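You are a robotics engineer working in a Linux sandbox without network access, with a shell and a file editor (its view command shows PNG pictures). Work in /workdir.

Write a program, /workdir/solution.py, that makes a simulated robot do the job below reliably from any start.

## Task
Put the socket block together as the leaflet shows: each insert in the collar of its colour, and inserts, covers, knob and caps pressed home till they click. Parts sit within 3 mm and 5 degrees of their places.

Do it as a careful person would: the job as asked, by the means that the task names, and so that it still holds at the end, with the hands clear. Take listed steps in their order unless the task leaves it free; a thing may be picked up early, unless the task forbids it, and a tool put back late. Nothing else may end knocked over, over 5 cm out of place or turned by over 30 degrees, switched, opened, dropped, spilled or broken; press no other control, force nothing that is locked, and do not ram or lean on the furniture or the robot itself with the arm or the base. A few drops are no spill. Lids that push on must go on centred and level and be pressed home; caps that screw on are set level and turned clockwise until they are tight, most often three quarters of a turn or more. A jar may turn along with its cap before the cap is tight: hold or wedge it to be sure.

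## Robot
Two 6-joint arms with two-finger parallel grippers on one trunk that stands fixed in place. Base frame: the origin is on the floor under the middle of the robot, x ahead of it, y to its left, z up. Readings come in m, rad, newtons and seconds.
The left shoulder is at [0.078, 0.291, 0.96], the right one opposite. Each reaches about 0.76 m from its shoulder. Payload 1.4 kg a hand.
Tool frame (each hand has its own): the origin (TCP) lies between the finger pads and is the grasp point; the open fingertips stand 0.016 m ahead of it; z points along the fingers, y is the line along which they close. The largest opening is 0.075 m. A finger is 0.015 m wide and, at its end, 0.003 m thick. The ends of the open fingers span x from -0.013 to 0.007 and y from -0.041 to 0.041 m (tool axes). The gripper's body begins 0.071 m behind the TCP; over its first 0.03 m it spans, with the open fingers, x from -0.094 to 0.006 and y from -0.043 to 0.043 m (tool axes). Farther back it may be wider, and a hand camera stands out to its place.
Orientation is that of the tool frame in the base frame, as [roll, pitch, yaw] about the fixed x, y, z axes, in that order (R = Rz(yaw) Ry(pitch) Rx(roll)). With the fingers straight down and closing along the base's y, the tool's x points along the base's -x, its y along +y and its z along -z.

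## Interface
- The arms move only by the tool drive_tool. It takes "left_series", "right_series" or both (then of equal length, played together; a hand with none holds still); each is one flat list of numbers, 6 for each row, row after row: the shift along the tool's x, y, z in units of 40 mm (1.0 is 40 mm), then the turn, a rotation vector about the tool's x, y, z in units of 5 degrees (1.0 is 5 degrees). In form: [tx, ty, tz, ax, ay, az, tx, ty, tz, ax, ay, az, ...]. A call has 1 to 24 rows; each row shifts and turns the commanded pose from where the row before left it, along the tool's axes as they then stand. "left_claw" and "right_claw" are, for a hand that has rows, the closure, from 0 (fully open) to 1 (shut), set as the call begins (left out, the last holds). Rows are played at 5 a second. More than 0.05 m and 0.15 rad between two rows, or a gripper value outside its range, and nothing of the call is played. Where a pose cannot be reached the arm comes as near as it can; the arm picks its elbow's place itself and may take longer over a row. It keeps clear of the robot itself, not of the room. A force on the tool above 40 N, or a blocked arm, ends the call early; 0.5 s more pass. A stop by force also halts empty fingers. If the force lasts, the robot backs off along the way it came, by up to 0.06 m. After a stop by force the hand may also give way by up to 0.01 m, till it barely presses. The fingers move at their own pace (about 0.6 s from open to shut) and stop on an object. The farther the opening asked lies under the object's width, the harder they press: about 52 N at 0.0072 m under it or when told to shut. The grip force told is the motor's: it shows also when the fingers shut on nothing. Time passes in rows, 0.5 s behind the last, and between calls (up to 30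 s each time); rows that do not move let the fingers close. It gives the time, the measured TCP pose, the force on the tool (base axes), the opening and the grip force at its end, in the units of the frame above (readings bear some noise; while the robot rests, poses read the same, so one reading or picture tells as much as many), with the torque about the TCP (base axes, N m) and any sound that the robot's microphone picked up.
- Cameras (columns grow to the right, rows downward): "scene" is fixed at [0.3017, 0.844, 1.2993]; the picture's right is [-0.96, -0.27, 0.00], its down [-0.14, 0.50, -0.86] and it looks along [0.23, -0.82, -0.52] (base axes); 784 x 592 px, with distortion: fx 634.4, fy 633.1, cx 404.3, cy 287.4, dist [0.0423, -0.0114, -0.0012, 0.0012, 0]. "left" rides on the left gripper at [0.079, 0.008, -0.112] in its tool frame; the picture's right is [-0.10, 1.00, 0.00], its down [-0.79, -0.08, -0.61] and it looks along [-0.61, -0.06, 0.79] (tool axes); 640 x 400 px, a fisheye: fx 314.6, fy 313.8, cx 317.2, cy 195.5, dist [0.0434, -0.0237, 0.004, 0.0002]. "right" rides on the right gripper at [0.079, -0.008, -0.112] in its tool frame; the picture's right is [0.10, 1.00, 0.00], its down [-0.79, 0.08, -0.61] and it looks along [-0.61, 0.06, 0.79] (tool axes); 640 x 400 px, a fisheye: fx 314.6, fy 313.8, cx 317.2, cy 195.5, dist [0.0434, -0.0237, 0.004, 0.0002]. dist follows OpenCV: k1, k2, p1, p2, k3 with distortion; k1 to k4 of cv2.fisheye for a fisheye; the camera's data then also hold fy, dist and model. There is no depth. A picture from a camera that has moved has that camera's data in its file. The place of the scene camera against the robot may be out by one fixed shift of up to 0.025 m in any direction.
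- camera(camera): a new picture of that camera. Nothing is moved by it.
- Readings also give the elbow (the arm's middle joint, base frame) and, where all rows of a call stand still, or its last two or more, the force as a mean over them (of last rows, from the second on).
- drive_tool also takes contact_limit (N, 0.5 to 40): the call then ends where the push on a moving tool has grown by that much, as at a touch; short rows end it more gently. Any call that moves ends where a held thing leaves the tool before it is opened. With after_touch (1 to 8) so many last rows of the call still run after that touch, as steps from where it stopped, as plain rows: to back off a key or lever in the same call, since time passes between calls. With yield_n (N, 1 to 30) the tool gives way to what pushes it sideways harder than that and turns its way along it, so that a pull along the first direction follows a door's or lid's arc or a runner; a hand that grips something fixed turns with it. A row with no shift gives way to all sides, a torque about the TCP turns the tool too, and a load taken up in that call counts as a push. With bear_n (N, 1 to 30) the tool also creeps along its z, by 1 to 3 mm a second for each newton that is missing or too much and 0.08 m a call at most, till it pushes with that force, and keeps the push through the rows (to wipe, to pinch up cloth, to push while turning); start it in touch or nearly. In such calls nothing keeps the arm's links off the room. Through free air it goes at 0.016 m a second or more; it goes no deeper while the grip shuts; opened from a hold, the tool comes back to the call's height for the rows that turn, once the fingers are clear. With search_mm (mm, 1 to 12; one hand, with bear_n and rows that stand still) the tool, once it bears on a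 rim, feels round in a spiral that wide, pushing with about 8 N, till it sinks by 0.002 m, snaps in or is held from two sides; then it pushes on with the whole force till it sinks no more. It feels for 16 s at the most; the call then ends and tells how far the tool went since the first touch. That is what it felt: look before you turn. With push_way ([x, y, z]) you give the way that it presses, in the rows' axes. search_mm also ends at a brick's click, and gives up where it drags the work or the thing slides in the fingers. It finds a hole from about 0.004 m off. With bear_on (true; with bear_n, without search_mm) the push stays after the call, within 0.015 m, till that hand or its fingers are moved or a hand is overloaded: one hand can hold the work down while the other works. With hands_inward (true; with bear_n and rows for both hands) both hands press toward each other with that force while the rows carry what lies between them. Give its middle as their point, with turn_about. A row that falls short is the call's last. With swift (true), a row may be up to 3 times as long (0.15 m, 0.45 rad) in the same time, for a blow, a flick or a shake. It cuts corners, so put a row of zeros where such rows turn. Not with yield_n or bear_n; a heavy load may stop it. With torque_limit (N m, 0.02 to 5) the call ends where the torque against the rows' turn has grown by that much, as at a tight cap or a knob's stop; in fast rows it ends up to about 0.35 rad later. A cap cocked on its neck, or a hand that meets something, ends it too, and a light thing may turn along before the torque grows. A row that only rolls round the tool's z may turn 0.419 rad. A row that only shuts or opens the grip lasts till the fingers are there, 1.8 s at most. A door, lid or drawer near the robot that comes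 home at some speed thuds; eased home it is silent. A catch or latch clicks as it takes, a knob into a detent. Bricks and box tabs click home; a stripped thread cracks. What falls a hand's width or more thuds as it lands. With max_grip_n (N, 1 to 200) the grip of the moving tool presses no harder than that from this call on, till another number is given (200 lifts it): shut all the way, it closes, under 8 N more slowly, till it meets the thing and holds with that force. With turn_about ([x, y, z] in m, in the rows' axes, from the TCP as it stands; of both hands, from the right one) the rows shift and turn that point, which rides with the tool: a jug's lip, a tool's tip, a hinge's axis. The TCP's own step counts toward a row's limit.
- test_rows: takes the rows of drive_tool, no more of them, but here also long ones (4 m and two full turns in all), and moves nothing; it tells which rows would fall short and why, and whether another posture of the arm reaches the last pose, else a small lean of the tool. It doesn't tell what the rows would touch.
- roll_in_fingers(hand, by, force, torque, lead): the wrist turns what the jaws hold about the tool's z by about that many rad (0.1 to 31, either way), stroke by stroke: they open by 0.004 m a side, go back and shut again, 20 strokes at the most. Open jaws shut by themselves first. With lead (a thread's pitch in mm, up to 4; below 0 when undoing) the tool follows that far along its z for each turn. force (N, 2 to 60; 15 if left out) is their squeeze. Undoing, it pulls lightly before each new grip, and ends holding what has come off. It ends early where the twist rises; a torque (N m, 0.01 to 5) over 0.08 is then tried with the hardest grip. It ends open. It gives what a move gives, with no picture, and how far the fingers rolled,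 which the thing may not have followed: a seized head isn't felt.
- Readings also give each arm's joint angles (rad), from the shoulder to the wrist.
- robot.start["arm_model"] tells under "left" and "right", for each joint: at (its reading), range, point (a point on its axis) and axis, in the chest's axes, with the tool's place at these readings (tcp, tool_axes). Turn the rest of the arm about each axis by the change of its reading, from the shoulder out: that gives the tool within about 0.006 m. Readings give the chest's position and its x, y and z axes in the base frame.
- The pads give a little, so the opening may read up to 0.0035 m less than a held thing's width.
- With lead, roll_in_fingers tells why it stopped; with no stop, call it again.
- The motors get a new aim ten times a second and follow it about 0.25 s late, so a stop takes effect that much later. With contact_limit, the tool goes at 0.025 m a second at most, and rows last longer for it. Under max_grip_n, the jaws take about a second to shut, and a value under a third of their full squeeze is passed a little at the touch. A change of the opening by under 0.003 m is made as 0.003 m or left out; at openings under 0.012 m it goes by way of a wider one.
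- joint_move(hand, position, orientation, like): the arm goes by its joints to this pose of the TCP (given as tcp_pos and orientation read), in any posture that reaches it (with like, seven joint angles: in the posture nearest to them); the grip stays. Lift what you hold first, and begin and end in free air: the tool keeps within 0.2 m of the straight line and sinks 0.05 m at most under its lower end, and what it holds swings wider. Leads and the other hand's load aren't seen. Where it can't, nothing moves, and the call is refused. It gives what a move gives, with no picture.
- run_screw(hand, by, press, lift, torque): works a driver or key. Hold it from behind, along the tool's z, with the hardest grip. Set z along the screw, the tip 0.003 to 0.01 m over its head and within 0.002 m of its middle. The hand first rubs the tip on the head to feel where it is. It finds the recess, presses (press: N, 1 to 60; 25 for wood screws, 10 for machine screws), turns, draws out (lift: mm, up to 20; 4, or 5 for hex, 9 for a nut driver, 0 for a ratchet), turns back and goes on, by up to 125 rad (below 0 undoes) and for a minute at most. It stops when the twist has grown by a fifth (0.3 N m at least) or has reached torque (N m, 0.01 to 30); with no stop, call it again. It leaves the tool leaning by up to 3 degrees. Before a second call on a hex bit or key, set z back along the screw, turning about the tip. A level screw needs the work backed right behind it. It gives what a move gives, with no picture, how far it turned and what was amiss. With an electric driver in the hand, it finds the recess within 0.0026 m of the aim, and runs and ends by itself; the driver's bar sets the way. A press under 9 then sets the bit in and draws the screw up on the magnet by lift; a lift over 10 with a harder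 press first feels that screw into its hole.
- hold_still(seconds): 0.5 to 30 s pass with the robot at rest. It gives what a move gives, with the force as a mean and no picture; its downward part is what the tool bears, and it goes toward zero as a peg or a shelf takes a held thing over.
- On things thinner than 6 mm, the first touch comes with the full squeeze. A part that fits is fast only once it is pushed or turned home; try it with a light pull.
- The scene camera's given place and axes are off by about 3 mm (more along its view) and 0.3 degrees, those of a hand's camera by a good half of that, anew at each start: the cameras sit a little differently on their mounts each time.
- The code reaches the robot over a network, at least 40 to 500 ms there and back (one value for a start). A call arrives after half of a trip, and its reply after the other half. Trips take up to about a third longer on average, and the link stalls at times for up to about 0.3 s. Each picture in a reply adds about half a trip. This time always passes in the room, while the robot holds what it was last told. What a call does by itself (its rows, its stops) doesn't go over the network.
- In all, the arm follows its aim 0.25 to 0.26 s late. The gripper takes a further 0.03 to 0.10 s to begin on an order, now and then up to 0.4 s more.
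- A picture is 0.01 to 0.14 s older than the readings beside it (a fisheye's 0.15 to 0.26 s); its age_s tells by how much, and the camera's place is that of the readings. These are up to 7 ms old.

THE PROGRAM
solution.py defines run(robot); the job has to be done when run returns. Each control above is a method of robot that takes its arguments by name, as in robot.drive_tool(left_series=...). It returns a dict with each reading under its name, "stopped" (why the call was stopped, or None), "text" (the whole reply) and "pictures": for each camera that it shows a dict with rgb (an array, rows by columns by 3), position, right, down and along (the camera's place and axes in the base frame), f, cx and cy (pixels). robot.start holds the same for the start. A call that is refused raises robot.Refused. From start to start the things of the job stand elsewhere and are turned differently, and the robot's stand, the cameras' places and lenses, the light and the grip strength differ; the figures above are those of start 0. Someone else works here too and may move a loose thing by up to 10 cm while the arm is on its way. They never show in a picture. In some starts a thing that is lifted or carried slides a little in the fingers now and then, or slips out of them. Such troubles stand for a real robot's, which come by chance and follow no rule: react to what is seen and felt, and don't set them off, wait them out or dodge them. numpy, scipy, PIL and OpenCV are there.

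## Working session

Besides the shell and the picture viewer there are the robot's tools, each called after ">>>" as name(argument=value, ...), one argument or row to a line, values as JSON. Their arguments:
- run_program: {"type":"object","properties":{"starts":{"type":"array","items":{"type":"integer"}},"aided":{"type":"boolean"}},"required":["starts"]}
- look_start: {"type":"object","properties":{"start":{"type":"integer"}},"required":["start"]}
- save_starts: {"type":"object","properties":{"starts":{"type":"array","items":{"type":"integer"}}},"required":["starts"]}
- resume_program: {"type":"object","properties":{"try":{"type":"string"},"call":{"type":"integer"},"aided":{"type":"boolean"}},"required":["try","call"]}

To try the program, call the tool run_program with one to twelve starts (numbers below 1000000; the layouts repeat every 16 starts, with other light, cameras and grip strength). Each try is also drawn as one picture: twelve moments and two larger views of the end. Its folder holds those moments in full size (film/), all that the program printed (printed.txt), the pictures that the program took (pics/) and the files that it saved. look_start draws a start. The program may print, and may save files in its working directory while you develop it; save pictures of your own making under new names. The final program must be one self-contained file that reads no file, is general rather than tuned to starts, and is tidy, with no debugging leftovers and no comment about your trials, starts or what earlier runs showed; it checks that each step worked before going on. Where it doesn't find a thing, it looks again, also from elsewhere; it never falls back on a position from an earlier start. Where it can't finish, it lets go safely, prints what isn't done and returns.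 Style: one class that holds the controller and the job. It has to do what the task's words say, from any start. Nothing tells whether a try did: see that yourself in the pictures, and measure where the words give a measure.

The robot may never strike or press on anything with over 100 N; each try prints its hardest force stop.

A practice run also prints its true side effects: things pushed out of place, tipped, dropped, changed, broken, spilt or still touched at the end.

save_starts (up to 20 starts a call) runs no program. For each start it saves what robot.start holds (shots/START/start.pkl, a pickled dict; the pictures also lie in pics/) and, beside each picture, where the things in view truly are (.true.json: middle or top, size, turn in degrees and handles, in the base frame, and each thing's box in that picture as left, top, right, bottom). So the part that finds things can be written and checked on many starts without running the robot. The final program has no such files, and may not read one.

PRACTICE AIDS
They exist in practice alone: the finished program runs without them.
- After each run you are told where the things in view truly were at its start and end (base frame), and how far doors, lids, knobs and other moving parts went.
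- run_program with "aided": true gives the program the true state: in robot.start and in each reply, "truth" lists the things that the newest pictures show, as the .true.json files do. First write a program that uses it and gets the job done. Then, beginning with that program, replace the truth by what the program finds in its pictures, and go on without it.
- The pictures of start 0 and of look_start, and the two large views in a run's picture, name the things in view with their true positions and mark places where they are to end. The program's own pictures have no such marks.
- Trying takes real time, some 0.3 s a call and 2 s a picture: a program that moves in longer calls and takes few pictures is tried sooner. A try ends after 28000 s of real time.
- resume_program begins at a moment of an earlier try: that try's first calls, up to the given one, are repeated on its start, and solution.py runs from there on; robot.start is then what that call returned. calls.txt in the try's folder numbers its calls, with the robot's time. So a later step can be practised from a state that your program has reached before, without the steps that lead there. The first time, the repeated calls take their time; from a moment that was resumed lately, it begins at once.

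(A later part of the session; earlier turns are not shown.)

```bash
cd /workdir; cat src/p70_work.py
```

```text
    # ------------------------------------------------------------ planning

    def crates(self, skip=None):
        """All that stands on the table, as obstacles."""
        out = [crate(thing.pose, (low + high) / 2, (high - low) / 2)
               for thing, count in ((self.board, None), (self.box, 2)) for low, high in thing.shape.extents[:count]]
        for part in self.parts:
            if part.done:
                proud = part.shape.points[part.shape.points[:, 2] + part.seat[2, 3] > COLLAR_TOP * MM]
                half = np.r_[proud.max(0)[:2], part.press[0] / 2]
                out.append(crate(self.box.pose @ part.seat, half[2] * EZ, half))
            elif part.pose is not None and part is not skip:
                out.append(crate(part.pose, part.shape.middle, part.shape.half))
        return out

    def free_seats(self, part):
        return [seat for seat in part.seats if not any(other.done and np.allclose(other.seat, seat) for other in self.parts)]

    def seat_of(self, part, p):
        """The seat that a part at this pose is well into, if any."""
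        for seat in self.free_seats(part):
            off = inv(self.box.pose @ seat) @ p
            square = len(part.turns) > 4 or abs(off[0, 0]) > np.cos(6 * DEG)
            log('   seat off', off[:3, 3] * 1000, np.degrees(rotvec(off))) if np.linalg.norm(off[:3, 3]) < 0.05 else 0  #D
            if (square and off[2, 2] > np.cos(part.joint.askew) and np.linalg.norm(off[:2, 3]) < 3.5 * MM
                    and -5 * MM < off[2, 3] < part.joint.entry - 0.5 * part.joint.depth):
                return seat
        return None

    def staging_poses(self, part):
        """Ways to lay a part on bare spots of the board, where it can be taken anew."""
        local = np.stack(np.meshgrid(np.arange(-0.24, 0.25, 0.01), np.arange(-0.13, 0.14, 0.01), [BOARD_THICK]), -1).reshape(-1, 3)
        spots, radius = carry(self.board.pose, local), np.linalg.norm(part.shape.half[:2])
        room = np.min([outside(spots + 0.008 * EZ, other) for other in self.crates(part)[1:]], axis=0) - radius
        room = np.minimum(room, 2 * ((self.board.shape.half - np.abs(local))[:, :2].min(1) - radius))
        chosen = set()
        for wish in ((0.38, 0), (0.34, 0.1), (0.34, -0.1), (0.44, 0.2), (0.44, -0.2), (0.38, -0.32)):
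            k = np.argmax(np.minimum(room, 0.035) - 0.12 * np.linalg.norm(spots[:, :2] - wish, axis=1))
            chosen |= {k} if room[k] > 3 * MM else set()
        round_part = len(part.turns) > 4
        poses = [resting(part.shape, spin(EZ, yaw) @ rest, spots[k]) for k in chosen for rest in part.rests
                 for yaw in range(0, 1 if round_part and rest[2, 2] ** 2 > 0.5 else 180, 30)]
        return poses + [part.taken_from] * (not poses and part.taken_from is not None)

    def prospects(self, part, staged):
        """Where a part may be carried: for each goal its seat (if it is one), the pose, and the cost of going on from
        there; and for each arm and grip the least cost of getting the part into a seat."""
        crates, seats = self.crates(part), self.free_seats(part)
        goals = [self.box.pose @ seat @ pose((0, 0, part.joint.entry - part.joint.depth)) for seat in seats]
        direct = ahead = grip_costs(self.arms, part, goals, crates, part.joint.spare, part.grips.fitting)[0].min(0)
        stages, onward = self.staging_poses(part) if staged else [], []
        if stages:
            put = grip_costs(self.arms, part, stages, crates, 0.016)[0]
            for _ in range(3):
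                onward = (put + ahead).min(1) + 1
                ahead = np.minimum(direct, (put + onward[:, None]).min(0))
        return list(zip(seats + [None] * len(stages), goals + stages, np.r_[np.zeros(len(seats)), onward])), ahead

    def choose_grip(self, part):
        """The arm and grip that begin the best way to a seat, be it straight there or by laying the part down between."""
        take, turns = grip_costs(self.arms, part, [part.pose], self.crates(part), 0.016)
        for staged in (False, True):
            costs = take[0] + self.prospects(part, staged)[1]
            if costs.min() < 1.8:
                break
        way = costs.argmin()
        log('plan', part.name, round(take.min(), 2), round(take[0, way], 2), round(costs[way], 2))  #D
        if np.isinf(costs[way]):
            raise RuntimeError("no grip takes it to its place")
        a, g = divmod(way, len(part.grips.tool))
        return self.arms[a], part.turns[turns[0, way]] @ part.grips.tool[g], part.grips.width[g], part.grips.fitting[g]

    def choose_goal(self, arm, part):
        """The seat, or else the place to lay it down, that is best for a part as it is held."""
        for staged in (False, True):
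            seats, goals, onward = zip(*self.prospects(part, staged)[0])
            tools = (np.array(goals)[:, None] @ inv_each(arm.hold @ part.turns)).reshape(-1, 4, 4)
            costs = np.zeros((len(goals), len(part.turns))) + np.minimum(onward, 50)[:, None]
            for spare, which in ((part.joint.spare, [seat is not None for seat in seats]), (0.016, [seat is None for seat in seats])):
                rows = np.repeat(which, len(part.turns))
                costs.ravel()[rows] += hand_costs(arm, tools[rows], arm.width + spare, self.crates(part), 2 * MM)
            costs[[seat is not None and not arm.fitting for seat in seats]] = np.inf
            if costs.min() < 1.6:
                break
        k, turn = np.unravel_index(costs.argmin(), costs.shape)
        log('   goal', 'stage' if seats[k] is None else 'seat', round(costs.min(), 2), goals[k][:3, 3] * 1000)  #D
        if np.isinf(costs.min()):
            return None, part.taken_from
        arm.hold = arm.hold @ part.turns[turn]
        return seats[k], goals[k]

    # ------------------------------------------------------------ taking and laying down

    def pick(self, part):
        arm, take, width, fitting = self.choose_grip(part)
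        opening, up = min(width + 0.018, FULL_OPENING), way_up(part.pose @ take)
        log('   arm', arm.name, 'width', width, 'lean', round(np.degrees(np.arccos(-(part.pose @ take)[2, 2]))), 'fitting', fitting)  #D
        self.travel(arm, moved(part.pose @ take, 0.04 * up), opening)
        self.see_part(self.look(arm), part, 1.2)
        self.land(arm, moved(part.pose @ take, 0.018 * up))
        self.see_part(self.look(arm), part, 0.4)
        for slack in (1, 1.2, 1.4, 1.7, 2, 2.5, 0):
            if not slack:
                self.rise(arm, 0.04 * up)
                raise RuntimeError("the fingers do not get round it")
            miss = self.land(arm, part.pose @ take, up)
            log('   land', miss * 1000)  #D
            if np.linalg.norm(miss / [2, 2, 1.2]) < slack * MM:
                break
        self.play(arm, [], opening=0, rest=4)
        log('   closed', round(arm.opening * 1000, 1), width * 1000)  #D
        if not -5.5 * MM < arm.opening - width < 2 * MM:
            self.play(arm, [], opening=opening, rest=3)
            self.rise(arm, 0.04 * up)
            raise RuntimeError("the fingers missed it")
        arm.part, arm.hold, arm.width, arm.fitting = part, inv(take), width, fitting
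        part.taken_from, part.pose = part.pose, None
        self.rise(arm, 0.045 * EZ)
        arm.fitting &= self.see_held(self.look(arm))

    def release(self, arm, spare):
        self.ease(arm, arm.q + arm.sag, 2)
        part, arm.part = arm.part, None
        part.pose = arm.tool @ arm.hold
        self.play(arm, [], opening=arm.width + spare, rest=3)
        self.rise(arm, 0.035 * way_up(arm.tool))

    def lay_down(self, arm, goal):
        """Lowers the held part till it is borne, and lets go."""
        self.travel(arm, moved(goal @ inv(arm.hold), 0.025 * EZ))
        self.see_held(self.look(arm))
        for depth in np.arange(0, 0.021, 0.004):
            if self.land(arm, moved(goal @ inv(arm.hold), -depth * EZ), free=False)[2] < -4 * MM:
                break
        self.release(arm, 0.016)

    # ------------------------------------------------------------ fitting

    def work_in(self, arm, part, seat, side):
        """Dips one corner in, slides it against the rim, levels the part and lets it sink."""
        joint, signs = part.joint, np.array([side, 1])
        mouth = self.box.pose @ seat @ pose((0, 0, joint.entry))
        corner, back = np.r_[signs * joint.lip, 0], np.r_[-signs * joint.offset, 0]
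        tilt = np.array([-joint.slope[1], side * joint.slope[0], -side * joint.yaw])

        def tool_at(tilts, shift):
            return mouth @ pose(corner + shift, rot(tilt * tilts)) @ pose(-corner) @ inv(arm.hold)

        def push(tilts, shift, down, aside, rows):
            force = mouth[:3, :3] @ (-aside * unit(back) - down * EZ)
            self.ease(arm, self.bearing(arm, tool_at(tilts, shift), force, mouth[:3, 3]), rows)
            tell()  #D

        def tell():  #D
            p = inv(mouth) @ arm.tool @ arm.hold; log('      at', (carry(p, corner[None])[0] - corner) * 1000, p[:3, 3] * 1000, np.degrees(rotvec(p)), arm.force)  #D
        dip = -3 * MM * EZ
        self.land(arm, tool_at(1, back + dip), mouth[:3, 2], free=False)
        tell()  #D
        push(1, back + dip, 2.5, 0, 2)
        push(1, dip, 3, 2.5, 4)
        push(np.array([1, 0, 0]), dip, 3.5, 2, 3)
        push(0, dip, 4, 2, 3)
        push(0, -joint.depth * EZ, 2, 0, 3)

    def box_screens(self):
        return placed(self.box.shape.solids, self.box.pose, -0.5 * MM)

    def fit_in(self, arm, part, seat):
        """Sets the held part into its seat, and lets go once the picture shows that it is in."""
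        def above(height):
            return self.box.pose @ seat @ pose((0, 0, part.joint.entry + height)) @ inv(arm.hold)

        self.travel(arm, above(0.03))
        view = self.look(arm)
        self.see_held(view)
        self.see_box(view)
        for side in (1, -1, 1)[:2 if len(part.looks) > len(part.turns) else 3]:
            if not np.isfinite(hand_costs(arm, above(-part.joint.depth)[None], arm.opening, self.crates(part), 4 * MM)[0]):
                raise RuntimeError("it has shifted in the fingers")
            self.land(arm, above(0.016))
            view = self.look(arm)
            self.see_held(view)
            self.see_box(view)
            self.work_in(arm, part, seat, side)
            view = self.look(arm)
            self.see_box(view)
            self.see_held(view, self.box_screens())
            if self.seat_of(part, arm.tool @ arm.hold) is not None or self.clicks > part.clicks:
                part.seat = seat
                return self.release(arm, part.joint.spare + 0.5 * MM)
            self.rise(arm, 0.025 * EZ)
        if len(part.looks) > len(part.turns):
            arm.hold = arm.hold @ part.looks[1]
        arm.fitting = len(part.looks) > len(part.turns) and part.misses % 3 < 2
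        part.misses += 1
        raise RuntimeError("it would not go in")

    def press_home(self, part):
        """Checks that the part sits in its seat, and pushes with the fingertips, harder and harder, till it clicks."""
        (height, opening), seat, part.seat = part.press, part.seat, None
        ways = np.array([seat @ pose((0, 0, height + 3 * MM), hand_turn(heading, lean)) @ pose(-TIP)
                         for heading in (0, 90, 180, 270) for lean in range(10, 61, 5)])
        costs = np.array([hand_costs(arm, self.box.pose @ ways, opening, self.crates(part)) + 0.3 * arm.parked for arm in self.arms])
        if np.isinf(costs.min()):
            raise RuntimeError("no hand can press it")
        a, k = np.unravel_index(costs.argmin(), costs.shape)
        arm = self.arms[a]
        log('   press', arm.name, k, round(costs.min(), 2))  #D
        self.travel(arm, moved(self.box.pose @ ways[k], 0.03 * EZ), opening)
        view = self.look(arm)
        self.see_box(view)
        part.pose = self.box.pose @ seat @ pose((0, 0, 2 * MM))
        self.see_part(view, part, 0.4, self.box_screens())
        if self.seat_of(part, part.pose) is None and self.clicks == part.clicks:
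            raise RuntimeError("it does not sit in its place")
        if part.joint.clicks:
            self.push(arm, part, self.box.pose @ ways[k])
            if self.clicks == part.clicks:
                part.presses += 1
                raise RuntimeError("it did not click")
        part.seat = seat

    def push(self, arm, part, tool):
        up, tip = self.box.pose[:3, 2], carry(tool, TIP[None])[0]
        self.land(arm, moved(tool, 0.004 * up))
        for depth in (0.002, 0.005):
            self.land(arm, moved(tool, -depth * up), free=False)
        def tell(*a): log('      tip', *a, (carry(arm.tool, TIP[None])[0] - tip) @ self.box.pose[:3, :3] * 1000, self.clicks)  #D
        touch = self.bearing(arm, tool, -4 * up, tip)
        self.ease(arm, touch, 2)
        tell()  #D
        for force in (14, 20, 24, 28, 32, 36):
            push = self.bearing(arm, tool, -force * up, tip)
            played = self.play(arm, [touch + share * (push - touch) for share in (0.3, 0.6, 0.85, 1, 1, 1, 0.6, 0.3, 0)], free=False)
            tell(force)  #D
            if self.clicks > part.clicks or not played:
                break
        self.ease(arm, arm.q + arm.sag, 2)
        self.rise(arm, 0.035 * EZ)

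    # ------------------------------------------------------------ the job

    def advance(self, part):
        """Does the next thing that a part needs, from whatever state it is in."""
        holder = next((arm for arm in self.arms if arm.part), None)
        if holder:
            seat, goal = self.choose_goal(holder, part)
            self.lay_down(holder, goal) if seat is None else self.fit_in(holder, part, seat)
        elif part.seat is not None:
            self.press_home(part)
            part.done, part.pose = True, None
            box = make_thing("box", self.box.pieces + shifted(part.pieces, part.seat[:3, 3]), 3)
            box.pose, self.box = self.box.pose, box
        else:
            self.locate(part)
            if part.seat is None or part.presses % 3 == 2:
                part.seat, part.presses = None, 0
                self.pick(part)

    def put_on(self, part):
        part.clicks, troubles = self.clicks, []
        log('PART', part.name, self.robot.n); self.robot.tag = part.name  #D
        for _ in range(40):
            try:
                self.advance(part)
            except RuntimeError as trouble:
                log('TROUBLE', trouble, self.robot.n)  #D
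                troubles.append(trouble)
                if len(troubles) > 12:
                    raise
            checkpoint(self)  #D
            if part.done:
                return
        raise RuntimeError("it does not get to its place")

    def finish(self):
        """Lays down what is still held, and takes the hands away."""
        for arm in self.arms:
            try:
                if arm.part:
                    arm.fitting = False
                    self.lay_down(arm, self.choose_goal(arm, arm.part)[1])
                self.park(arm)
            except (RuntimeError, self.robot.Refused) as trouble:
                print(f"The {arm.name} hand could not be cleared: {trouble}.")

    def run(self):
        try:
            self.get_bearings()
            checkpoint(self)  #D
            for part in self.parts:
                self.put_on(part)
        except (RuntimeError, LookupError, self.robot.Refused) as trouble:
            print(f"Stopped, as {trouble}. Not put on:", ", ".join(part.name for part in self.parts if not part.done))
        self.finish()
```

```bash
cd /workdir; cat src/p65_see.py
```

```text
    # ------------------------------------------------------------ looking

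    def look(self, arm):
        picture = self.robot.camera(camera=arm.name)["pictures"][arm.name]
        return self.aim(make_view(picture, arm=arm, read=arm.read, opening=arm.opening))

    @staticmethod
    def aim(view):
        """Sets a view's camera and the hand in its way where the arm's readings put them."""
        view.tool = chain(view.arm.root, view.read + view.arm.offset)[0]
        return mount_view(view, view.tool @ view.arm.mount, placed(hand_screens(view.opening), view.tool))

    def survey(self):
        """Pictures of the whole work area from both hands, each time from somewhat other places."""
        views, other = [], self.surveys % 3
        self.surveys += 1
        for arm in self.arms:
            for x, y, z, heading, lean in SURVEY:
                self.travel(arm, pose((x - 0.015 * other, y * arm.side, z), hand_turn((heading + 10 * other) * arm.side, lean)))
                views.append(self.look(arm))
        return views

    def peek(self, spot, distance, seen_from, skip=None):
        """A slanting picture of a spot from about that far, from another side than those in `seen_from`."""
        arms = [arm for arm in self.arms if arm.part] or self.arms
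        ways = list(itertools.product(range(-135, 136, 15), (-10, 10, 25, 40), (0, 0.03, 0.07)))
        tools = np.array([pose(spot, hand_turn(heading, lean)) @ pose(-CAMERA_AT - (distance + more) * CLEAR_SIGHT)
                          for heading, lean, more in ways])
        sights, crates = unit(carry(tools, CAMERA_AT[None])[:, 0] - spot), self.crates(skip)
        room = clearance(spot + sights[:, None] * np.linspace(0.03, 0.14, 12)[:, None], crates, 0)
        costs = np.array([10 * more + 0.012 * abs(lean - 22) for _, lean, more in ways]) + 2 * np.clip(1 - room / 0.02, 0, 1.5)
        costs += sum(np.exp(8 * (sights @ sight - 1)) for sight in seen_from)
        lowered = pose(-0.012 * EZ) @ tools
        costs = np.array([costs + hand_costs(arm, lowered, arm.opening, crates) + 0.3 * arm.parked for arm in arms])
        if np.isinf(costs.min()):
            raise RuntimeError("no hand gets near enough to look")
        a, k = np.unravel_index(costs.argmin(), costs.shape)
        seen_from.append(sights[k])
        self.travel(arms[a], tools[k])
        return self.look(arms[a])

    # ------------------------------------------------------------ finding the box and the board

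    def find_box(self, views):
        """Finds the empty box by its red and blue collars. Gives each view that shows it well, with its pose there."""
        best, sightings = 0, []
        for view in views:
            if guesses := box_guesses(view):
                seen, score = best_fit(view, self.box, np.vstack([scatter(view, guess, 5, 1.5) for guess in guesses]))
                if (merit := (score - 0.4) * support([view], self.box.shape, seen)[1][0]) > best:
                    self.box.pose, best = seen, merit
        for view in views if best else []:
            if support([view], self.box.shape, self.box.pose)[1][0] > 100:
                seen, score = best_fit(view, self.box, scatter(view, self.box.pose, 30, 2.5))
                if score > 0.5 and support([view], self.box.shape, seen)[1][0] > 150:
                    sightings.append((view, seen))
        return sightings

    def calibrate(self, sightings):
        """Corrects each arm's joint readings and footing so that all views agree on one box, standing on the board."""
        first = self.box.pose
        seen_from = [(view, inv(view.tool) @ seen) for view, seen in sightings]

        def adopt(x):
            for arm, (offset, footing) in zip(self.arms, x[6:].reshape(2, 2, 6)):
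                arm.offset, arm.root = offset, arm.told_root @ pose(footing[:3], rot(footing[3:]))
            self.box.pose = pose(first[:3, 3] + x[:3], rot(x[3:6]) @ first[:3, :3])

        def misfits(x):
            adopt(x)
            box = self.box.pose
            out = [[(box[2, 3] - 0.02 * box[2, 1] - TABLE_TOP - BOARD_THICK) / MM, box[2, 0] / (0.3 * DEG)]]
            for view, seen in seen_from:
                seen = chain(view.arm.root, view.read + view.arm.offset)[0] @ seen
                out += [(seen - box)[:3, 3] / (1.5 * MM), rotvec(seen @ inv(box)) / (0.3 * DEG)]
            for arm in self.arms:
                reads = np.array([arm.read] + [view.read for view, _ in seen_from if view.arm is arm])
                out += [(chain(arm.root, reads + arm.offset)[0] - chain(arm.told_root, reads)[0])[:, :3, 3].mean(0) / (4 * MM),
                        arm.offset / JOINT_DOUBT, (rotvec(arm.root) - FOOTING_TILT) / FOOTING_DOUBT]
            return np.concatenate(out)

        adopt(least_squares(misfits, np.zeros(30), loss="soft_l1").x)
        self.note(self.reply)

    def find_board(self, views):
        screens = placed(self.box.shape.solids[:2], self.box.pose, 3 * MM)
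        paints = overhead(views, FIELD + BOARD_THICK * EZ, screens)
        under_box = np.linalg.norm(FIELD - self.box.pose[:3, 3], axis=-1) < 0.15
        (cell, yaw), = likely_places(paints, self.board.shape, 1, under_box)
        guess = pose(FIELD[cell]) @ spin(EZ, yaw)
        guess = guess @ spin(EZ, 180 * (guess[:3, 0] @ self.box.pose[:3, 0] < 0))
        guesses = [guess @ pose((x, y, 0)) for x in np.linspace(-0.045, 0.045, 7) for y in (-0.015, 0, 0.015)]
        level = ties(np.array([30, 30, 0.01]) * MM, np.array([0.01, 0.01, 5]) * DEG)
        poses = fit(views, self.board.shape, guesses, (12, 8, 6, 6), level, screens)
        self.board.pose = poses[support(views, self.board.shape, poses, screens, 2)[0].argmax()]

    def get_bearings(self):
        views = []
        for _ in range(3):
            views += self.survey()
            sightings = self.find_box(views)
            log('sightings', [view.arm.name[0] for view, _ in sightings])  #D
            if all(sum(view.arm is arm for view, _ in sightings) >= 2 for arm in self.arms):
                break
        if not sightings:
            raise RuntimeError("the box is not to be seen")
        self.calibrate(sightings)
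        views = [self.aim(view) for view in views]
        self.find_board(views)
        self.find_parts(views, self.parts)

    def held_screens(self, arm):
        return placed(arm.part.shape.solids, arm.tool @ arm.hold, MM) if arm.part else []

    def see_box(self, view):
        """Takes the box's pose from a close picture. If it has gone from its place, looks for it from farther off."""
        screens, tie = self.held_screens(view.arm), ties(8 * MM, 2 * DEG)
        for count, spread, enough in ((8, 1.2, 0.62), (50, 3, 0.47)):
            seen, score = best_fit(view, self.box, scatter(view, self.box.pose, count, spread), tie, screens)
            log('   see box', round(score, 2), (seen - self.box.pose)[:3, 3] * 1000, np.degrees(rotvec(seen @ inv(self.box.pose))))  #D
            if score > enough:
                self.box.pose = seen
                show(self, view, (self.box.shape, seen, screens))  #D
                return
        show(self, view, (self.box.shape, seen, screens))  #D
        shifts, seen_from = np.linspace(-0.11, 0.11, 11), []
        guesses = [moved(self.box.pose, (x, y, 0)) @ spin(EZ, yaw) for x in shifts for y in shifts for yaw in (-15, 0, 15)]
        for _ in range(3):
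            view = self.peek(centre(self.box, self.box.pose), 0.3, seen_from)
            seen, score = best_fit(view, self.box, guesses, screens=self.held_screens(view.arm))
            log('   refind box', round(score, 2), (seen - self.box.pose)[:3, 3] * 1000)  #D
            if score > 0.5:
                self.box.pose = seen
                break
        raise RuntimeError("the box was not where it had been")

    # ------------------------------------------------------------ finding the parts

    def under(self, points, box=False):
        """The places right under the points on the table, the board or, if asked, the box."""
        on_board, on_box = ((np.abs(carry(inv(thing.pose), points)) < thing.shape.half - 3 * MM)[..., :2].all(-1)
                            for thing in (self.board, self.box))
        heights = TABLE_TOP + np.maximum(BOARD_THICK * on_board, (BOARD_THICK + COLLAR_TOP * MM) * on_box * box)
        return points * [1, 1, 0] + heights.reshape(*points.shape[:-1], 1) * EZ

    def grounded(self, part, seen, eye):
        """A seen pose, moved along the line of sight so that the part neither sinks in nor just hovers."""
        points, sight = carry(seen, part.shape.points), centre(part, seen) - eye
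        height = (points - self.under(points))[:, 2].min()
        return moved(seen, -sight / sight[2] * height * (height < 5 * MM))

    def screens(self, skip=None):
        """Solids round the box and the loose parts whose places are known."""
        out = placed(self.box.shape.solids[:2], self.box.pose, MM)
        for part in self.parts:
            if part.pose is not None and part is not skip:
                out += placed([part.shape.bounds], part.pose, MM)
        return out

    def share_out(self, parts, finds):
        """Gives the parts the best of the finds, no two in one place. Tells the scores."""
        scores = []
        for part in parts:
            part.pose = None
        for name, found in sorted(finds, key=lambda find: -find[1].gain * abs(find[1].score)):
            part = next((part for part in parts if part.name == name and part.pose is None), None)
            taken = [centre(other, self.box.pose @ other.seat if other.done else other.pose)
                     for other in self.parts if other.done or other.pose is not None]
            if part and found.score > 0.24 and all(np.linalg.norm(centre(part, found.pose) - c) > 0.016 for c in taken):
                part.pose = self.grounded(part, found.pose, found.eye)
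                scores.append(found.score)
                part.found = found  #D
        return scores

    def find_parts(self, views, wanted, on_box=False):
        """Finds what it can of the wanted parts, the large ones first, so that they can be left out of the search."""
        floor = self.under(FIELD, on_box)
        self.share_out(wanted, [])
        for _, alike in itertools.groupby(sorted(wanted, key=lambda p: -p.shape.half[0]), lambda p: p.shape.half[0]):
            alike, screens, finds = list(alike), self.screens(), []
            paints = overhead(views, floor + alike[0].shape.middle, screens)
            free = ~ray_hits(screens, floor, 100 * EZ)[0]
            places = {part.name: (part, likely_places(paints, part.shape, 8, free)) for part in alike}
            for rank in range(8):
                finds += [(name, recognise(views, part, lies(part, floor[cell], yaw), screens))
                          for name, (part, ranked) in places.items() for cell, yaw in ranked[rank:rank + 1]]
                if sum(score > 0.36 for score in self.share_out(alike, finds)) == len(alike):
                    break
        log('found', [(part.name, part.pose is not None and round(part.found.score, 2)) for part in wanted])  #D

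    def inspect(self, part, seen_from, enough):
        """Looks from close by at where a part is thought to be, and takes over how it lies. Tells whether it is there."""
        middle = centre(part, part.pose)
        view = self.peek(middle, 0.19, seen_from, part)
        foot = np.r_[middle[:2], carry(part.pose, part.shape.points)[:, 2].min()]
        seats = [self.box.pose @ seat for seat in self.free_seats(part)]
        guesses = [part.pose] + [seat for seat in seats if np.linalg.norm(centre(part, seat) - middle) < 0.07]
        found = recognise([view], part, np.vstack([guesses, lies(part, foot, 0)]), self.screens(part))
        show(self, view, (part.shape, found.pose, ())); log('   inspect', round(found.score, 2), (centre(part, found.pose) - middle) * 1000, 'tilt', round(np.degrees(np.arccos(found.pose[2, 2])))); verify(self, part, found.pose)  #D
        if found.score > enough:
            seen = min(found.pose @ part.looks, key=lambda p: gap(p, part.pose)[1])
            part.pose = self.grounded(part, seen, view.eye)
            part.seat = self.seat_of(part, seen)
        return found.score > enough

    def locate(self, part):
        """Makes sure of how a part lies. If it has gone, looks round its last place, and then everywhere."""
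        seen_from, last = [], None
        for turn, enough in enumerate((0.42, 0.36, 0.3, 0.27, 0.24, 0.24)):
            if part.pose is not None:
                last = centre(part, part.pose)
                if self.inspect(part, seen_from, enough):
                    return
            if last is not None and turn % 3 == 0:
                views, wanted = [self.peek(last, 0.3, seen_from, part) for _ in range(2)], [part]
            else:
                views, wanted = self.survey(), [other for other in self.parts if not other.done]
            self.find_parts(views, wanted)
            if part.pose is None:
                self.find_parts(views, [part], on_box=True)
        raise LookupError("it is nowhere to be seen")

    def see_part(self, view, part, spread, screens=()):
        """Takes a part's pose from a close picture, in which it has to be about where it is thought to be."""
        for count, more, enough in ((12, 0, 0.6), (40, 2, 0.45)):
            seen, score = best_fit(view, part, scatter(view, part.pose, count, spread + more), ties(10 * MM, 4 * DEG), screens)
            shift, turn = np.linalg.norm(centre(part, seen) - centre(part, part.pose)), gap(seen, part.pose)[1]
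            log('   see part', round(score, 2), (centre(part, seen) - centre(part, part.pose)) * 1000, round(np.degrees(turn), 1))  #D
            if score > enough and shift < 0.016 and turn < 18 * DEG:
                part.pose = seen
                show(self, view, (part.shape, seen, screens)); verify(self, part, seen)  #D
                return
        show(self, view, (part.shape, seen, screens))  #D
        raise RuntimeError("it was not where it had been")

    def see_held(self, view, screens=()):
        """Finds how the part sits in the fingers, which fix it along their closing line only."""
        arm, part = view.arm, view.arm.part
        axes, held = np.kron(np.eye(2), arm.tool[:3, :3]), arm.tool @ arm.hold
        tie = axes @ ties(np.array([6, 0.15, 6]) * MM, np.array([0.25, 8, 0.25]) * DEG) @ axes.T
        guesses = [arm.tool @ pose((x, 0, z)) @ arm.hold for x in (0, -3 * MM, 3 * MM) for z in (0, -3 * MM, 3 * MM)]
        seen, score = best_fit(view, part, guesses, tie, screens, (8, 6, 4, 3))
        if score < 0.6:
            guesses = [arm.tool @ pose(PAD + (x, 0, z)) @ spin(EY, turn) @ pose(-PAD) @ arm.hold
                       for x in np.linspace(-0.012, 0.012, 5) for z in np.linspace(-0.006, 0.012, 4) for turn in range(-36, 37, 12)]
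            other, better = best_fit(view, part, guesses, tie, screens)
            log('   wide held', round(score, 2), round(better, 2))  #D
            seen, score = (other, better) if better > score + 0.04 else (seen, score)
        log('   see held', round(score, 2), (centre(part, seen) - centre(part, held)) @ arm.tool[:3, :3] * 1000, np.degrees(rotvec(inv(arm.tool) @ seen @ inv(arm.hold))))  #D
        arm.hold = inv(arm.tool) @ seen
        show(self, view, (part.shape, seen, screens)); verify(self, part, seen)  #D
        return score > 0.4
```

```bash
cd /workdir; cat src/p5_plan.py src/p4_arm.py src/p1b_parts.py
```

```text
# ---------------------------------------------------------------- the parts, and ways to hold them

PAD = np.array([-0.5, 0, 8.5]) * MM  # middle of a finger's 15 mm square end, in the tool's frame
TIP = np.array([7, 0, 16]) * MM  # the fingers' lowest edge when the hand leans forward
SIDE_RESTS = [spin(EX, 90), spin(EX, -90)]
END_RESTS = [spin(EY, 90), spin(EY, -90)]
UPRIGHT, UPSIDE_DOWN = np.eye(4), spin(EX, 180)


def make_grips(holds):
    """Tool poses in a part's frame. A hold is (heading, x, z, width, fitting), in degrees and mm.

    A hold for fitting keeps the fingers above z; any other has their ends centred there and comes from all round.
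    """
    rows = []
    for heading, x, z, width, fitting in holds:
        for back, lean in itertools.product((0, 180), range(-40, 61, 5) if fitting else range(-180, 180, 10)):
            rise = 7.5 * (abs(np.cos(lean * DEG)) + abs(np.sin(lean * DEG))) * fitting
            tool = pose(np.array([x, 0, z + rise]) * MM, hand_turn(heading + back, lean)) @ pose(-PAD)
            rows.append((tool, width * MM, fitting))
    tools, widths, fitting = map(np.array, zip(*rows))
    return Record(tool=tools, width=widths, fitting=fitting)


def make_thing(name, pieces, step=1.5, **facts):
    return Record(name=name, pieces=pieces, shape=make_shape(step, pieces), rough=make_shape(2.5 * step, pieces),
                  pose=None, **facts)


def make_part(name, pieces, seats, turns, holds, rests, joint, press, looks=None):
    """A loose part; lengths in mm. `seats` are its places (x, z) on the box, and it fits them in `turns` turns.

    It looks the same from above in `looks` turns, if those are more. `press` is the height on it where the fingertips push it home, and how far apart they stand for that.
    """
    turns, looks = (np.array([spin(EZ, 360 * k / count) for k in range(count)]) for count in (turns, looks or turns))
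    return make_thing(name, pieces, seats=[pose((x * MM, 0, z * MM)) for x, z in seats], turns=turns, looks=looks,
                      grips=make_grips(holds), rests=[UPRIGHT] + rests, joint=joint, press=np.array(press) * MM,
                      seat=None, taken_from=None, done=False, misses=0, presses=0)


def make_joint(entry, depth, lip, slope, offset, yaw=0.0, askew=8.0, spare=6.0, clicks=True):
    """How a part meets the box, in mm and degrees.

    It meets the rim `entry` over its seat and is safely in at `depth` under that. Its corner at `lip` (x, y) goes in
    first, tilted by `slope` and set back by `offset` (inward for a peg, outward, below zero, for what goes over one).
    """
    return Record(entry=entry * MM, depth=depth * MM, lip=np.array(lip) * MM, slope=np.array(slope) * DEG,
                  offset=np.array(offset) * MM, yaw=yaw * DEG, askew=askew * DEG, spare=spare * MM, clicks=clicks)


def make_parts():
    """The parts in the order in which they go on."""
    parts, all_rests = [], SIDE_RESTS + END_RESTS + [UPSIDE_DOWN]
    for name, paint, x in (("socket", DARK, 0), ("switch", RED, -PITCH), ("timer", BLUE, PITCH)):
        holds = [(90, 0, 19, 46, True), (0, 0, 19, 40, True), (90, 0, 20, 46, False), (0, 0, 20, 40, False)]
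        parts.append(make_part(name + " insert", insert_pieces(paint), [(x, 19)], 2, holds, all_rests,
                               make_joint(32, 14, (23, 20), (5.5, 6), (3.5, 3.5)), (43, 20)))
    parts.append(make_part("frame", frame_pieces(), [(0, BOX_TOP)], 2, [(90, 35.5, 2.5, 18, True)], [],
                           make_joint(4, 3, (97, 26), (2, 4), (-2, -3), 0.6, 2.0, 3.0, False), (7, 66)))
    for name, pieces, x, height in (("socket", socket_cover_pieces(), 0, 20.5), ("switch", switch_cover_pieces(), -PITCH, 16),
                                    ("timer", timer_cover_pieces(), PITCH, 14.1)):
        holds = [(heading, 0, z, 56, fitting) for heading in (90, 0) for z, fitting in ((4, True), (4, False), (11, False))]
        parts.append(make_part(name + " cover", pieces, [(x, 54)], 2, holds, all_rests,
                               make_joint(8, 4.5, (19, 15), (3, 4), (-2, -2)), (height, 44), 4 if name == "timer" else 2))
    parts.append(make_part("knob", knob_pieces(), [(PITCH, 68.1)], 12, 
                           [(90, 0, 3.5, 27, True), (90, 0, 4.5, 27, False), (90, 0, 12, 27, False)],
                           SIDE_RESTS + [UPSIDE_DOWN], make_joint(9.9, 6, (0, 3), (0, 0), (0, 0)), (17, 6)))
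    for _ in range(2):
        parts.append(make_part("cap", cap_pieces(), [(-HOLE_X, 37), (HOLE_X, 37)], 12,
                               [(90, 0, 10.5, 23.5, True), (90, 0, 9.5, 23.5, False), (90, 0, 15, 23.5, False)], SIDE_RESTS + [UPSIDE_DOWN],
                               make_joint(10, 6.5, (0, 8.5), (0, 9), (0, 2)), (22, 6)))
    return parts


def way_up(tools):
    """The way nearest to straight up that slides the fingers off what lies between them."""
    return unit(EZ - tools[..., :3, 1] * tools[..., 2:3, 1])


def hand_costs(arm, tools, opening, crates, slack=0.0):
    """How awkward each tool pose is for the arm, or infinity where it cannot be had even with some slack."""
    raised = tools.copy()
    raised[:, :3, 3] += 0.03 * way_up(tools)
    room = np.minimum(solve_joints(arm.root, tools)[1], solve_joints(arm.root, raised)[1])
    costs, k = np.full(len(tools), np.inf), np.flatnonzero(room + slack > MM)
    if len(k):
        points = hand_points(min(opening, FULL_OPENING))
        tip = points[:, 2] > -0.02
        near, far = (clearance(carry(tools[k], points[which]), crates + own_body(arm.side)) for which in (tip, ~tip))
        cost = (0.6 * (1 + tools[k, 2, 2]) + 1.5 * np.exp(-room[k] / 0.012) + 2 * tools[k, 2, 1] ** 2
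                + 2 * np.exp(-np.abs(far) / 0.008) + 0.5 * np.exp(-np.abs(near) / 0.002))
        costs[k] = np.where((near + slack > 0.5 * MM) & (far + slack > 4 * MM), cost, np.inf)
    return costs


def grip_costs(arms, part, poses, crates, spare, usable=True):
    """For each pose of a part, and each arm and grip: its cost, and which of the part's like turns is best for it."""
    grips, variants = part.grips, (np.array(poses)[:, None] @ part.turns).reshape(-1, 4, 4)
    costs = np.full((len(variants), len(arms), len(grips.tool)), np.inf)
    level = np.abs(variants[:, 2, :3] @ grips.tool[:, :3, 1].T) < 0.62
    from_above = variants[:, 2, :3] @ grips.tool[:, :3, 2].T < -0.5
    for width in np.unique(grips.width):
        n, g = np.nonzero(level & from_above & usable & (grips.width == width))
        for a, arm in enumerate(arms if len(n) else []):
            costs[n, a, g] = hand_costs(arm, variants[n] @ grips.tool[g], width + spare, crates)
    costs = costs.reshape(len(poses), len(part.turns), -1)
    return costs.min(1), costs.argmin(1)


# ---------------------------------------------------------------- the arm and the hand

SHOULDER_OUT, UPPER_ARM, FOREARM, WRIST = 0.02, 0.264, np.array([0.245, 0, 0.06]), 0.074
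TCP_FROM_WRIST = np.array([0.044, 0, 0.1663])
JOINT_LOW = np.array([-2.5, -1.53, 0.6, -1.53, -1.53, -2.05])
JOINT_HIGH = np.array([2.5, 2.05, 3.05, 1.53, 1.53, 2.05])
STIFFNESS = np.array([80.0, 80, 80, 10, 10, 10])  # N m per rad that a joint's command leads it by
DRAG = np.array([0.22, 0.7, 0.45, 0.4, 0.38, 0.35]) * DEG  # what a moving joint trails its command by
JOINT_DOUBT = np.array([0.6, 0.7, 0.8, 2.5, 1.5, 2.5]) * DEG  # how far a joint's reading may be out
FOOTING_TILT, FOOTING_DOUBT = np.array([0, -1.2, 0]) * DEG, np.array([0.4, 0.4, 0.2]) * DEG
LEAST_BEND = JOINT_LOW[2] - np.arctan2(FOREARM[2], FOREARM[0])  # a straighter elbow can snap through
STRETCH = (UPPER_ARM + np.linalg.norm(FOREARM)) * np.cos(LEAST_BEND / 2)
FULL_OPENING = 0.075
# Sections of a finger in mm: z, x of its flared edge, thickness. Its straight edge is at x = 7.
FINGER = np.array([[16, -8, 3], [8, -11, 3.5], [0, -14, 5], [-12, -19, 7.5], [-25, -26, 10], [-37, -36, 14],
                   [-48, -49, 17], [-58, -67, 21], [-68, -94, 24]], float)
CAMERA_AT = np.array([0.079, 0, -0.112])
CLEAR_SIGHT = unit(np.array([-0.36, 0, 0.93]))  # a way from the camera that the fingers are not in


def about(axis, angles):
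    return Rotation.from_rotvec(np.multiply.outer(angles, axis)).as_matrix()


def chain(root, q):
    """For an arm that stands at pose `root` with joint angles q (one set or many): the tool's pose, and each
    joint's point and axis."""
    q = np.asarray(q, float)
    base = root[:3, :3] @ about(EZ, q[..., 0])
    upper = base @ about(EY, q[..., 1])
    fore = upper @ about(EY, q[..., 2] - np.pi / 2)
    link = fore @ about(EY, q[..., 3])
    hand = link @ about(EZ, q[..., 4]) @ rot(EY * np.pi / 2) @ about(EZ, q[..., 5])
    shoulder = root[:3, 3] + SHOULDER_OUT * base[..., 0]
    elbow = shoulder + UPPER_ARM * upper[..., 2]
    cuff = elbow + fore @ FOREARM
    wrist = cuff + WRIST * link[..., 0]
    tool = np.broadcast_to(np.eye(4), q.shape[:-1] + (4, 4)).copy()
    tool[..., :3, :3], tool[..., :3, 3] = hand, wrist + hand @ TCP_FROM_WRIST
    points = np.stack([root[:3, 3] + 0 * wrist, shoulder, elbow, cuff, wrist, wrist], -2)
    return tool, points, np.stack([base[..., 2]] + [base[..., 1]] * 3 + [link[..., 2], hand[..., 2]], -2)


def jacobian(root, q, point):
    _, points, axes = chain(root, q)
    return np.vstack([np.cross(axes, point - points).T, axes.T])


def solve_joints(root, tool):
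    """Joint angles for tool poses (as near as the arm gets), and the room left to its limits in metres."""
    tool = inv(root) @ tool
    hand = tool[..., :3, :3]
    wrist = tool[..., :3, 3] - hand @ TCP_FROM_WRIST
    q = np.zeros(tool.shape[:-2] + (6,))
    q[..., 0] = np.arctan2(wrist[..., 1], wrist[..., 0])
    local = np.swapaxes(about(EZ, q[..., 0]), -1, -2) @ hand
    pitch = np.arctan2(-local[..., 2, 2], local[..., 0, 2])
    q[..., 4] = np.arcsin(np.clip(local[..., 1, 2], -1, 1))
    q[..., 5] = np.arctan2(local[..., 1, 0], local[..., 1, 1])
    out = np.hypot(wrist[..., 0], wrist[..., 1]) - SHOULDER_OUT - WRIST * np.cos(pitch)
    up = wrist[..., 2] + WRIST * np.sin(pitch)
    span, fore = np.hypot(out, up), np.linalg.norm(FOREARM)
    bend = np.arccos(np.clip((span ** 2 - UPPER_ARM ** 2 - fore ** 2) / (2 * UPPER_ARM * fore), -1, np.cos(LEAST_BEND)))
    q[..., 1] = np.arctan2(out, up) - np.arctan2(fore * np.sin(bend), UPPER_ARM + fore * np.cos(bend))
    q[..., 2] = bend + np.arctan2(FOREARM[2], FOREARM[0])
    q[..., 3] = pitch - q[..., 1] - q[..., 2] + np.pi / 2
    limits = np.minimum(q - JOINT_LOW, JOINT_HIGH - q)[..., [0, 1, 3, 4, 5]].min(-1)
    return np.clip(q, JOINT_LOW, JOINT_HIGH), np.minimum(STRETCH - span, 0.15 * limits)


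def finger_points(opening, rows=slice(None)):
    """Points on the skin of the two fingers, in the tool's frame."""
    fingers = []
    for side in (-1, 1):
        fingers.append(np.array([[x, side * (opening / 2 / MM + y), z] for z, flare, thick in FINGER[rows]
                                 for x in np.linspace(7, flare, 3 if z > -30 else 5) for y in (0, thick)]) * MM)
    return fingers


def hand_points(opening):
    """Points on the whole hand: fingers, body, motor and the camera on its stalk."""
    body = [[x, y, z] for x in (-96, -68, -40, -13, 14) for y in (-48, -24, 0, 24, 48) for z in (-70, -95)]
    motor = [[-44 + 34 * np.cos(a), 34 * np.sin(a), z] for a in np.arange(8) * np.pi / 4 for z in (-125, -160)]
    camera = [[86 + x, y, -121 + z] for x, z in ((19, 0), (-19, 0), (0, 19), (0, -19), (13, 13)) for y in (-22, 0, 22)]
    stalk = [[x, y, -117] for x in (15, 35, 55) for y in (-10, 10)]
    return np.vstack(finger_points(opening) + [np.array(body + motor + camera + stalk) * MM])


def hand_screens(opening):
    """Convex solids, in the tool's frame, that cover the hand where its camera sees it."""
    solids = [hull_planes(f) for rows in (slice(0, 5), slice(4, 9)) for f in finger_points(opening + 2 * MM, rows)]
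    return placed(solids + [hull_planes(oblong(110, 110, -66, -41), oblong(110, 110, -130, -41))], np.eye(4), 1.2 * MM)


def finger_outline():
    """The edges of the open fingers that stand out against the table in the hand's own camera."""
    heights = (12, 6, 0, -8, -16, -25, -34, -42)
    thick, flare = (2.5, 3.6, 4.7, 6.0, 8.1, 12.0, 15.7, 19.1), (-8.1, -13.5, -18.6, -23.5, -28.5, -34.1)
    pieces = dots([CAMERA_AT], EZ, PLAIN) + solid(oblong(1, 1, -200), oblong(1, 1, -201))
    for side in (-1, 1):
        for line in (np.array([[7, side * (37.5 + y), z] for y, z in zip(thick, heights)]) * MM,
                     np.array([[x, side * 37.5, z] for x, z in zip(flare, heights)]) * MM):
            pieces += [edge(a, b, EX, EX, PLAIN) for a, b in zip(line, line[1:])]
    shape = make_shape(2, pieces)
    shape.middle = CAMERA_AT
    return shape


def camera_mount(picture, tool):
    """Where a hand's camera truly sits in the tool's frame, from how it sees the open fingers; and how sure that is."""
    told = inv(tool) @ camera_pose(picture)
    view, shape = mount_view(make_view(picture), told), finger_outline()
    guesses = [pose(np.array(shift) * MM) for shift in itertools.product((-2.5, 0, 2.5), repeat=3)]
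    poses = fit([view], shape, guesses, (8, 6, 4, 3, 2, 2), ties(4 * MM, 0.15 * DEG))
    scores = support([view], shape, poses)[0]
    return inv(poses[scores.argmax()]) @ told, scores.max()


def hand_turn(heading, lean):
    """The tool's axes with the fingers down, leant forward by `lean` and facing `heading` (degrees)."""
    return rot(EZ * heading * DEG) @ rot(-EY * lean * DEG) @ np.diag([-1.0, 1, -1])


# ---------------------------------------------------------------- keeping clear

TRAVEL_FLOOR = TABLE_TOP + 0.085


def crate(p, middle, half):
    """An obstacle: a box with these half sizes round `middle` in the frame of pose p."""
    return inv(p @ pose(middle)), np.asarray(half, float)


def outside(points, obstacle):
    """How far each point lies outside an obstacle; below zero within it."""
    frame, half = obstacle
    out = np.abs(points @ frame[:3, :3].T + frame[:3, 3]) - half
    return np.linalg.norm(np.maximum(out, 0), axis=-1) + np.minimum(out.max(-1), 0)


def clearance(points, crates, floor=TABLE_TOP):
    """The least distance from each set of points (last but one axis) to the floor and the obstacles."""
    sets = points.reshape(-1, *points.shape[-2:])
    least, middles = sets[..., 2].min(-1) - floor, sets.mean(1)
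    radii = np.linalg.norm(sets - middles[:, None], axis=-1).max(1)
    for obstacle in crates:
        k = np.flatnonzero(outside(middles, obstacle) - radii < np.minimum(least, 0.03))
        least[k] = np.minimum(least[k], outside(sets[k], obstacle).min(-1))
    return least.reshape(points.shape[:-2])


def own_body(side):
    """The slab that the arms stand on, its mast, and the other arm where it waits."""
    return [crate(np.eye(4), (0.05, 0, 0.84), (0.135, 0.44, 0.045)), crate(np.eye(4), (0, 0, 1.2), (0.08, 0.06, 0.4)),
            crate(np.eye(4), (0.2, -0.47 * side, 1.1), (0.22, 0.17, 0.17)),
            crate(np.eye(4), (0.06, 0.3 * side, 0.95), (0.075, 0.06, 0.1))]


PITCH, HOLE_X, BOX_TOP, COLLAR_TOP = 71.0, 129.0, 47.0, 51.0
COLLAR_PAINTS = (RED, DARK, BLUE)


def box_pieces(length=289.4, width=88.0, top=BOX_TOP, collar=51.7, inner=(46.5, 40.7), hole=18.0, flange=8.1,
               label=(45.8, 11.6, 33.8), hole_x=HOLE_X):
    out = block(bevelled(length, width, flange, top, corner=6), GREY, None) + block(bevelled(320, 104, 0, flange), GREY, None)
    for x, paint in zip((-PITCH, 0, PITCH), COLLAR_PAINTS):
        outer = [oblong(collar, collar, z, x) for z in (top, COLLAR_TOP)]
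        out += solid(*outer) + walls(outer, paint, EZ)
        out += walls([oblong(*inner, z, x) for z in (top, COLLAR_TOP)], PLAIN, None, hole=True)
        out += mark(oblong(label[0], label[1], -width / 2, x, label[2])[:, [0, 2, 1]], -EY, paint)
    return out + [p for x in (-hole_x, hole_x) for p in mark(circle(hole, top, x, sides=12), EZ, DARK)]


def board_pieces():
    out = block(bevelled(500, 280, 0, 12), BROWN, None)
    for y in (-92, -23.5, 47.5, 116):
        out += solid(*[oblong(60, 8, z, -208, y) for z in (12, 22)])
    for y in (-25, 45):
        out += solid(*[circle(26, z, 215, y, 12) for z in (12, 23)])
    return out


def insert_pieces(paint, body=(46.0, 40.0, 31.0), head=(38.0, 30.0), under=1.5, over=1.75, pad=(6.2, 10.2, 10.0), top=43.0):
    out = block(bevelled(*body[:2], 0, body[2], under), paint) + block(bevelled(*head, body[2], top, 0, over), paint, EZ)
    return out + [p for x in (-pad[2], pad[2]) for p in mark(oblong(*pad[:2], top, x), EZ, BRASS)]


def frame_pieces(window=53.0, low=0.6, high=6.4):
    out = walls(bevelled(222, 80, low, high, corner=5), WHITE)
    for x in (-PITCH, 0, PITCH):
        out += walls([oblong(window, window, z, x) for z in (low, high)], WHITE, hole=True)
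    bars = [(218, 13.5, 0, y) for y in (-33.25, 33.25)] + [(18, 53, x, 0) for x in (-35.5, 35.5)]
    for length, width, x, y in bars + [(13.5, 53, x, 0) for x in (-104.25, 104.25)]:
        out += solid(oblong(length, width, low, x, y), oblong(length, width, high, x, y))
        for z, face in ((low, -EZ), (high, EZ)):
            out += dots(np.array([[x + k * (length - 13) / 2, y + k * (width - 13) / 2, z] for k in (-.8, 0, .8)]) * MM,
                        face, WHITE)
    return out


def cover_base(height, crown=None):
    """A cover's rounded lower part, with the recess for an insert's head in its underside."""
    return block(bevelled(56, 56, 0, height, corner=2.6), WHITE, crown=crown) + mark(oblong(38.6, 30.6, 0), -EZ, DARK)


def switch_cover_pieces():
    return cover_base(8) + block(bevelled(56, 56, 8, 16, 0, 1.5), WHITE, None) + mark(oblong(14, 4, 16), EZ, RED)


def socket_cover_pieces(height=20.5, floor=10.4):
    out = [p for p in cover_base(height, EZ) if p[0] != "solid"] + solid(*bevelled(56, 56, 0, floor, corner=2.6))
    for length, width, x, y in [(54, 8.5, 0, -23.7), (54, 8.5, 0, 23.7), (8.5, 54, -23.7, 0), (8.5, 54, 23.7, 0)]:
        out += solid(oblong(length, width, floor, x, y), oblong(length, width, height, x, y))
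    out += mark(circle(38.5, height), EZ, PLAIN)
    return out + [p for x in (-9.5, 9.5) for p in mark(circle(4.5, floor, x, sides=8), EZ, DARK)]


def timer_cover_pieces(height=14.1):
    out = cover_base(8) + block(bevelled(56, 56, 8, height), WHITE, None)
    out += block(bevelled(5.7, None, height, 24, 0, 1.2), BRASS, EZ)
    return out + [p for k in range(12) for p in mark(carry(spin(EZ, 30 * k), oblong(4.6, 1.9, height, 21)), EZ, BLUE)]


def knob_pieces(diameter=27.25, height=16.45, over=0.0, hole=8.0):
    return block(bevelled(diameter, None, 0, height, 0, over), BLUE) + mark(circle(hole, 0, sides=12), -EZ, DARK)


def cap_pieces(head=23.9, stem=17.6, neck=10.0, height=22.0, under=1.5, over=2.0):
    return block(bevelled(head, None, neck, height, 0, over), DARK) + block(bevelled(stem, None, 0, neck, under), DARK)
```

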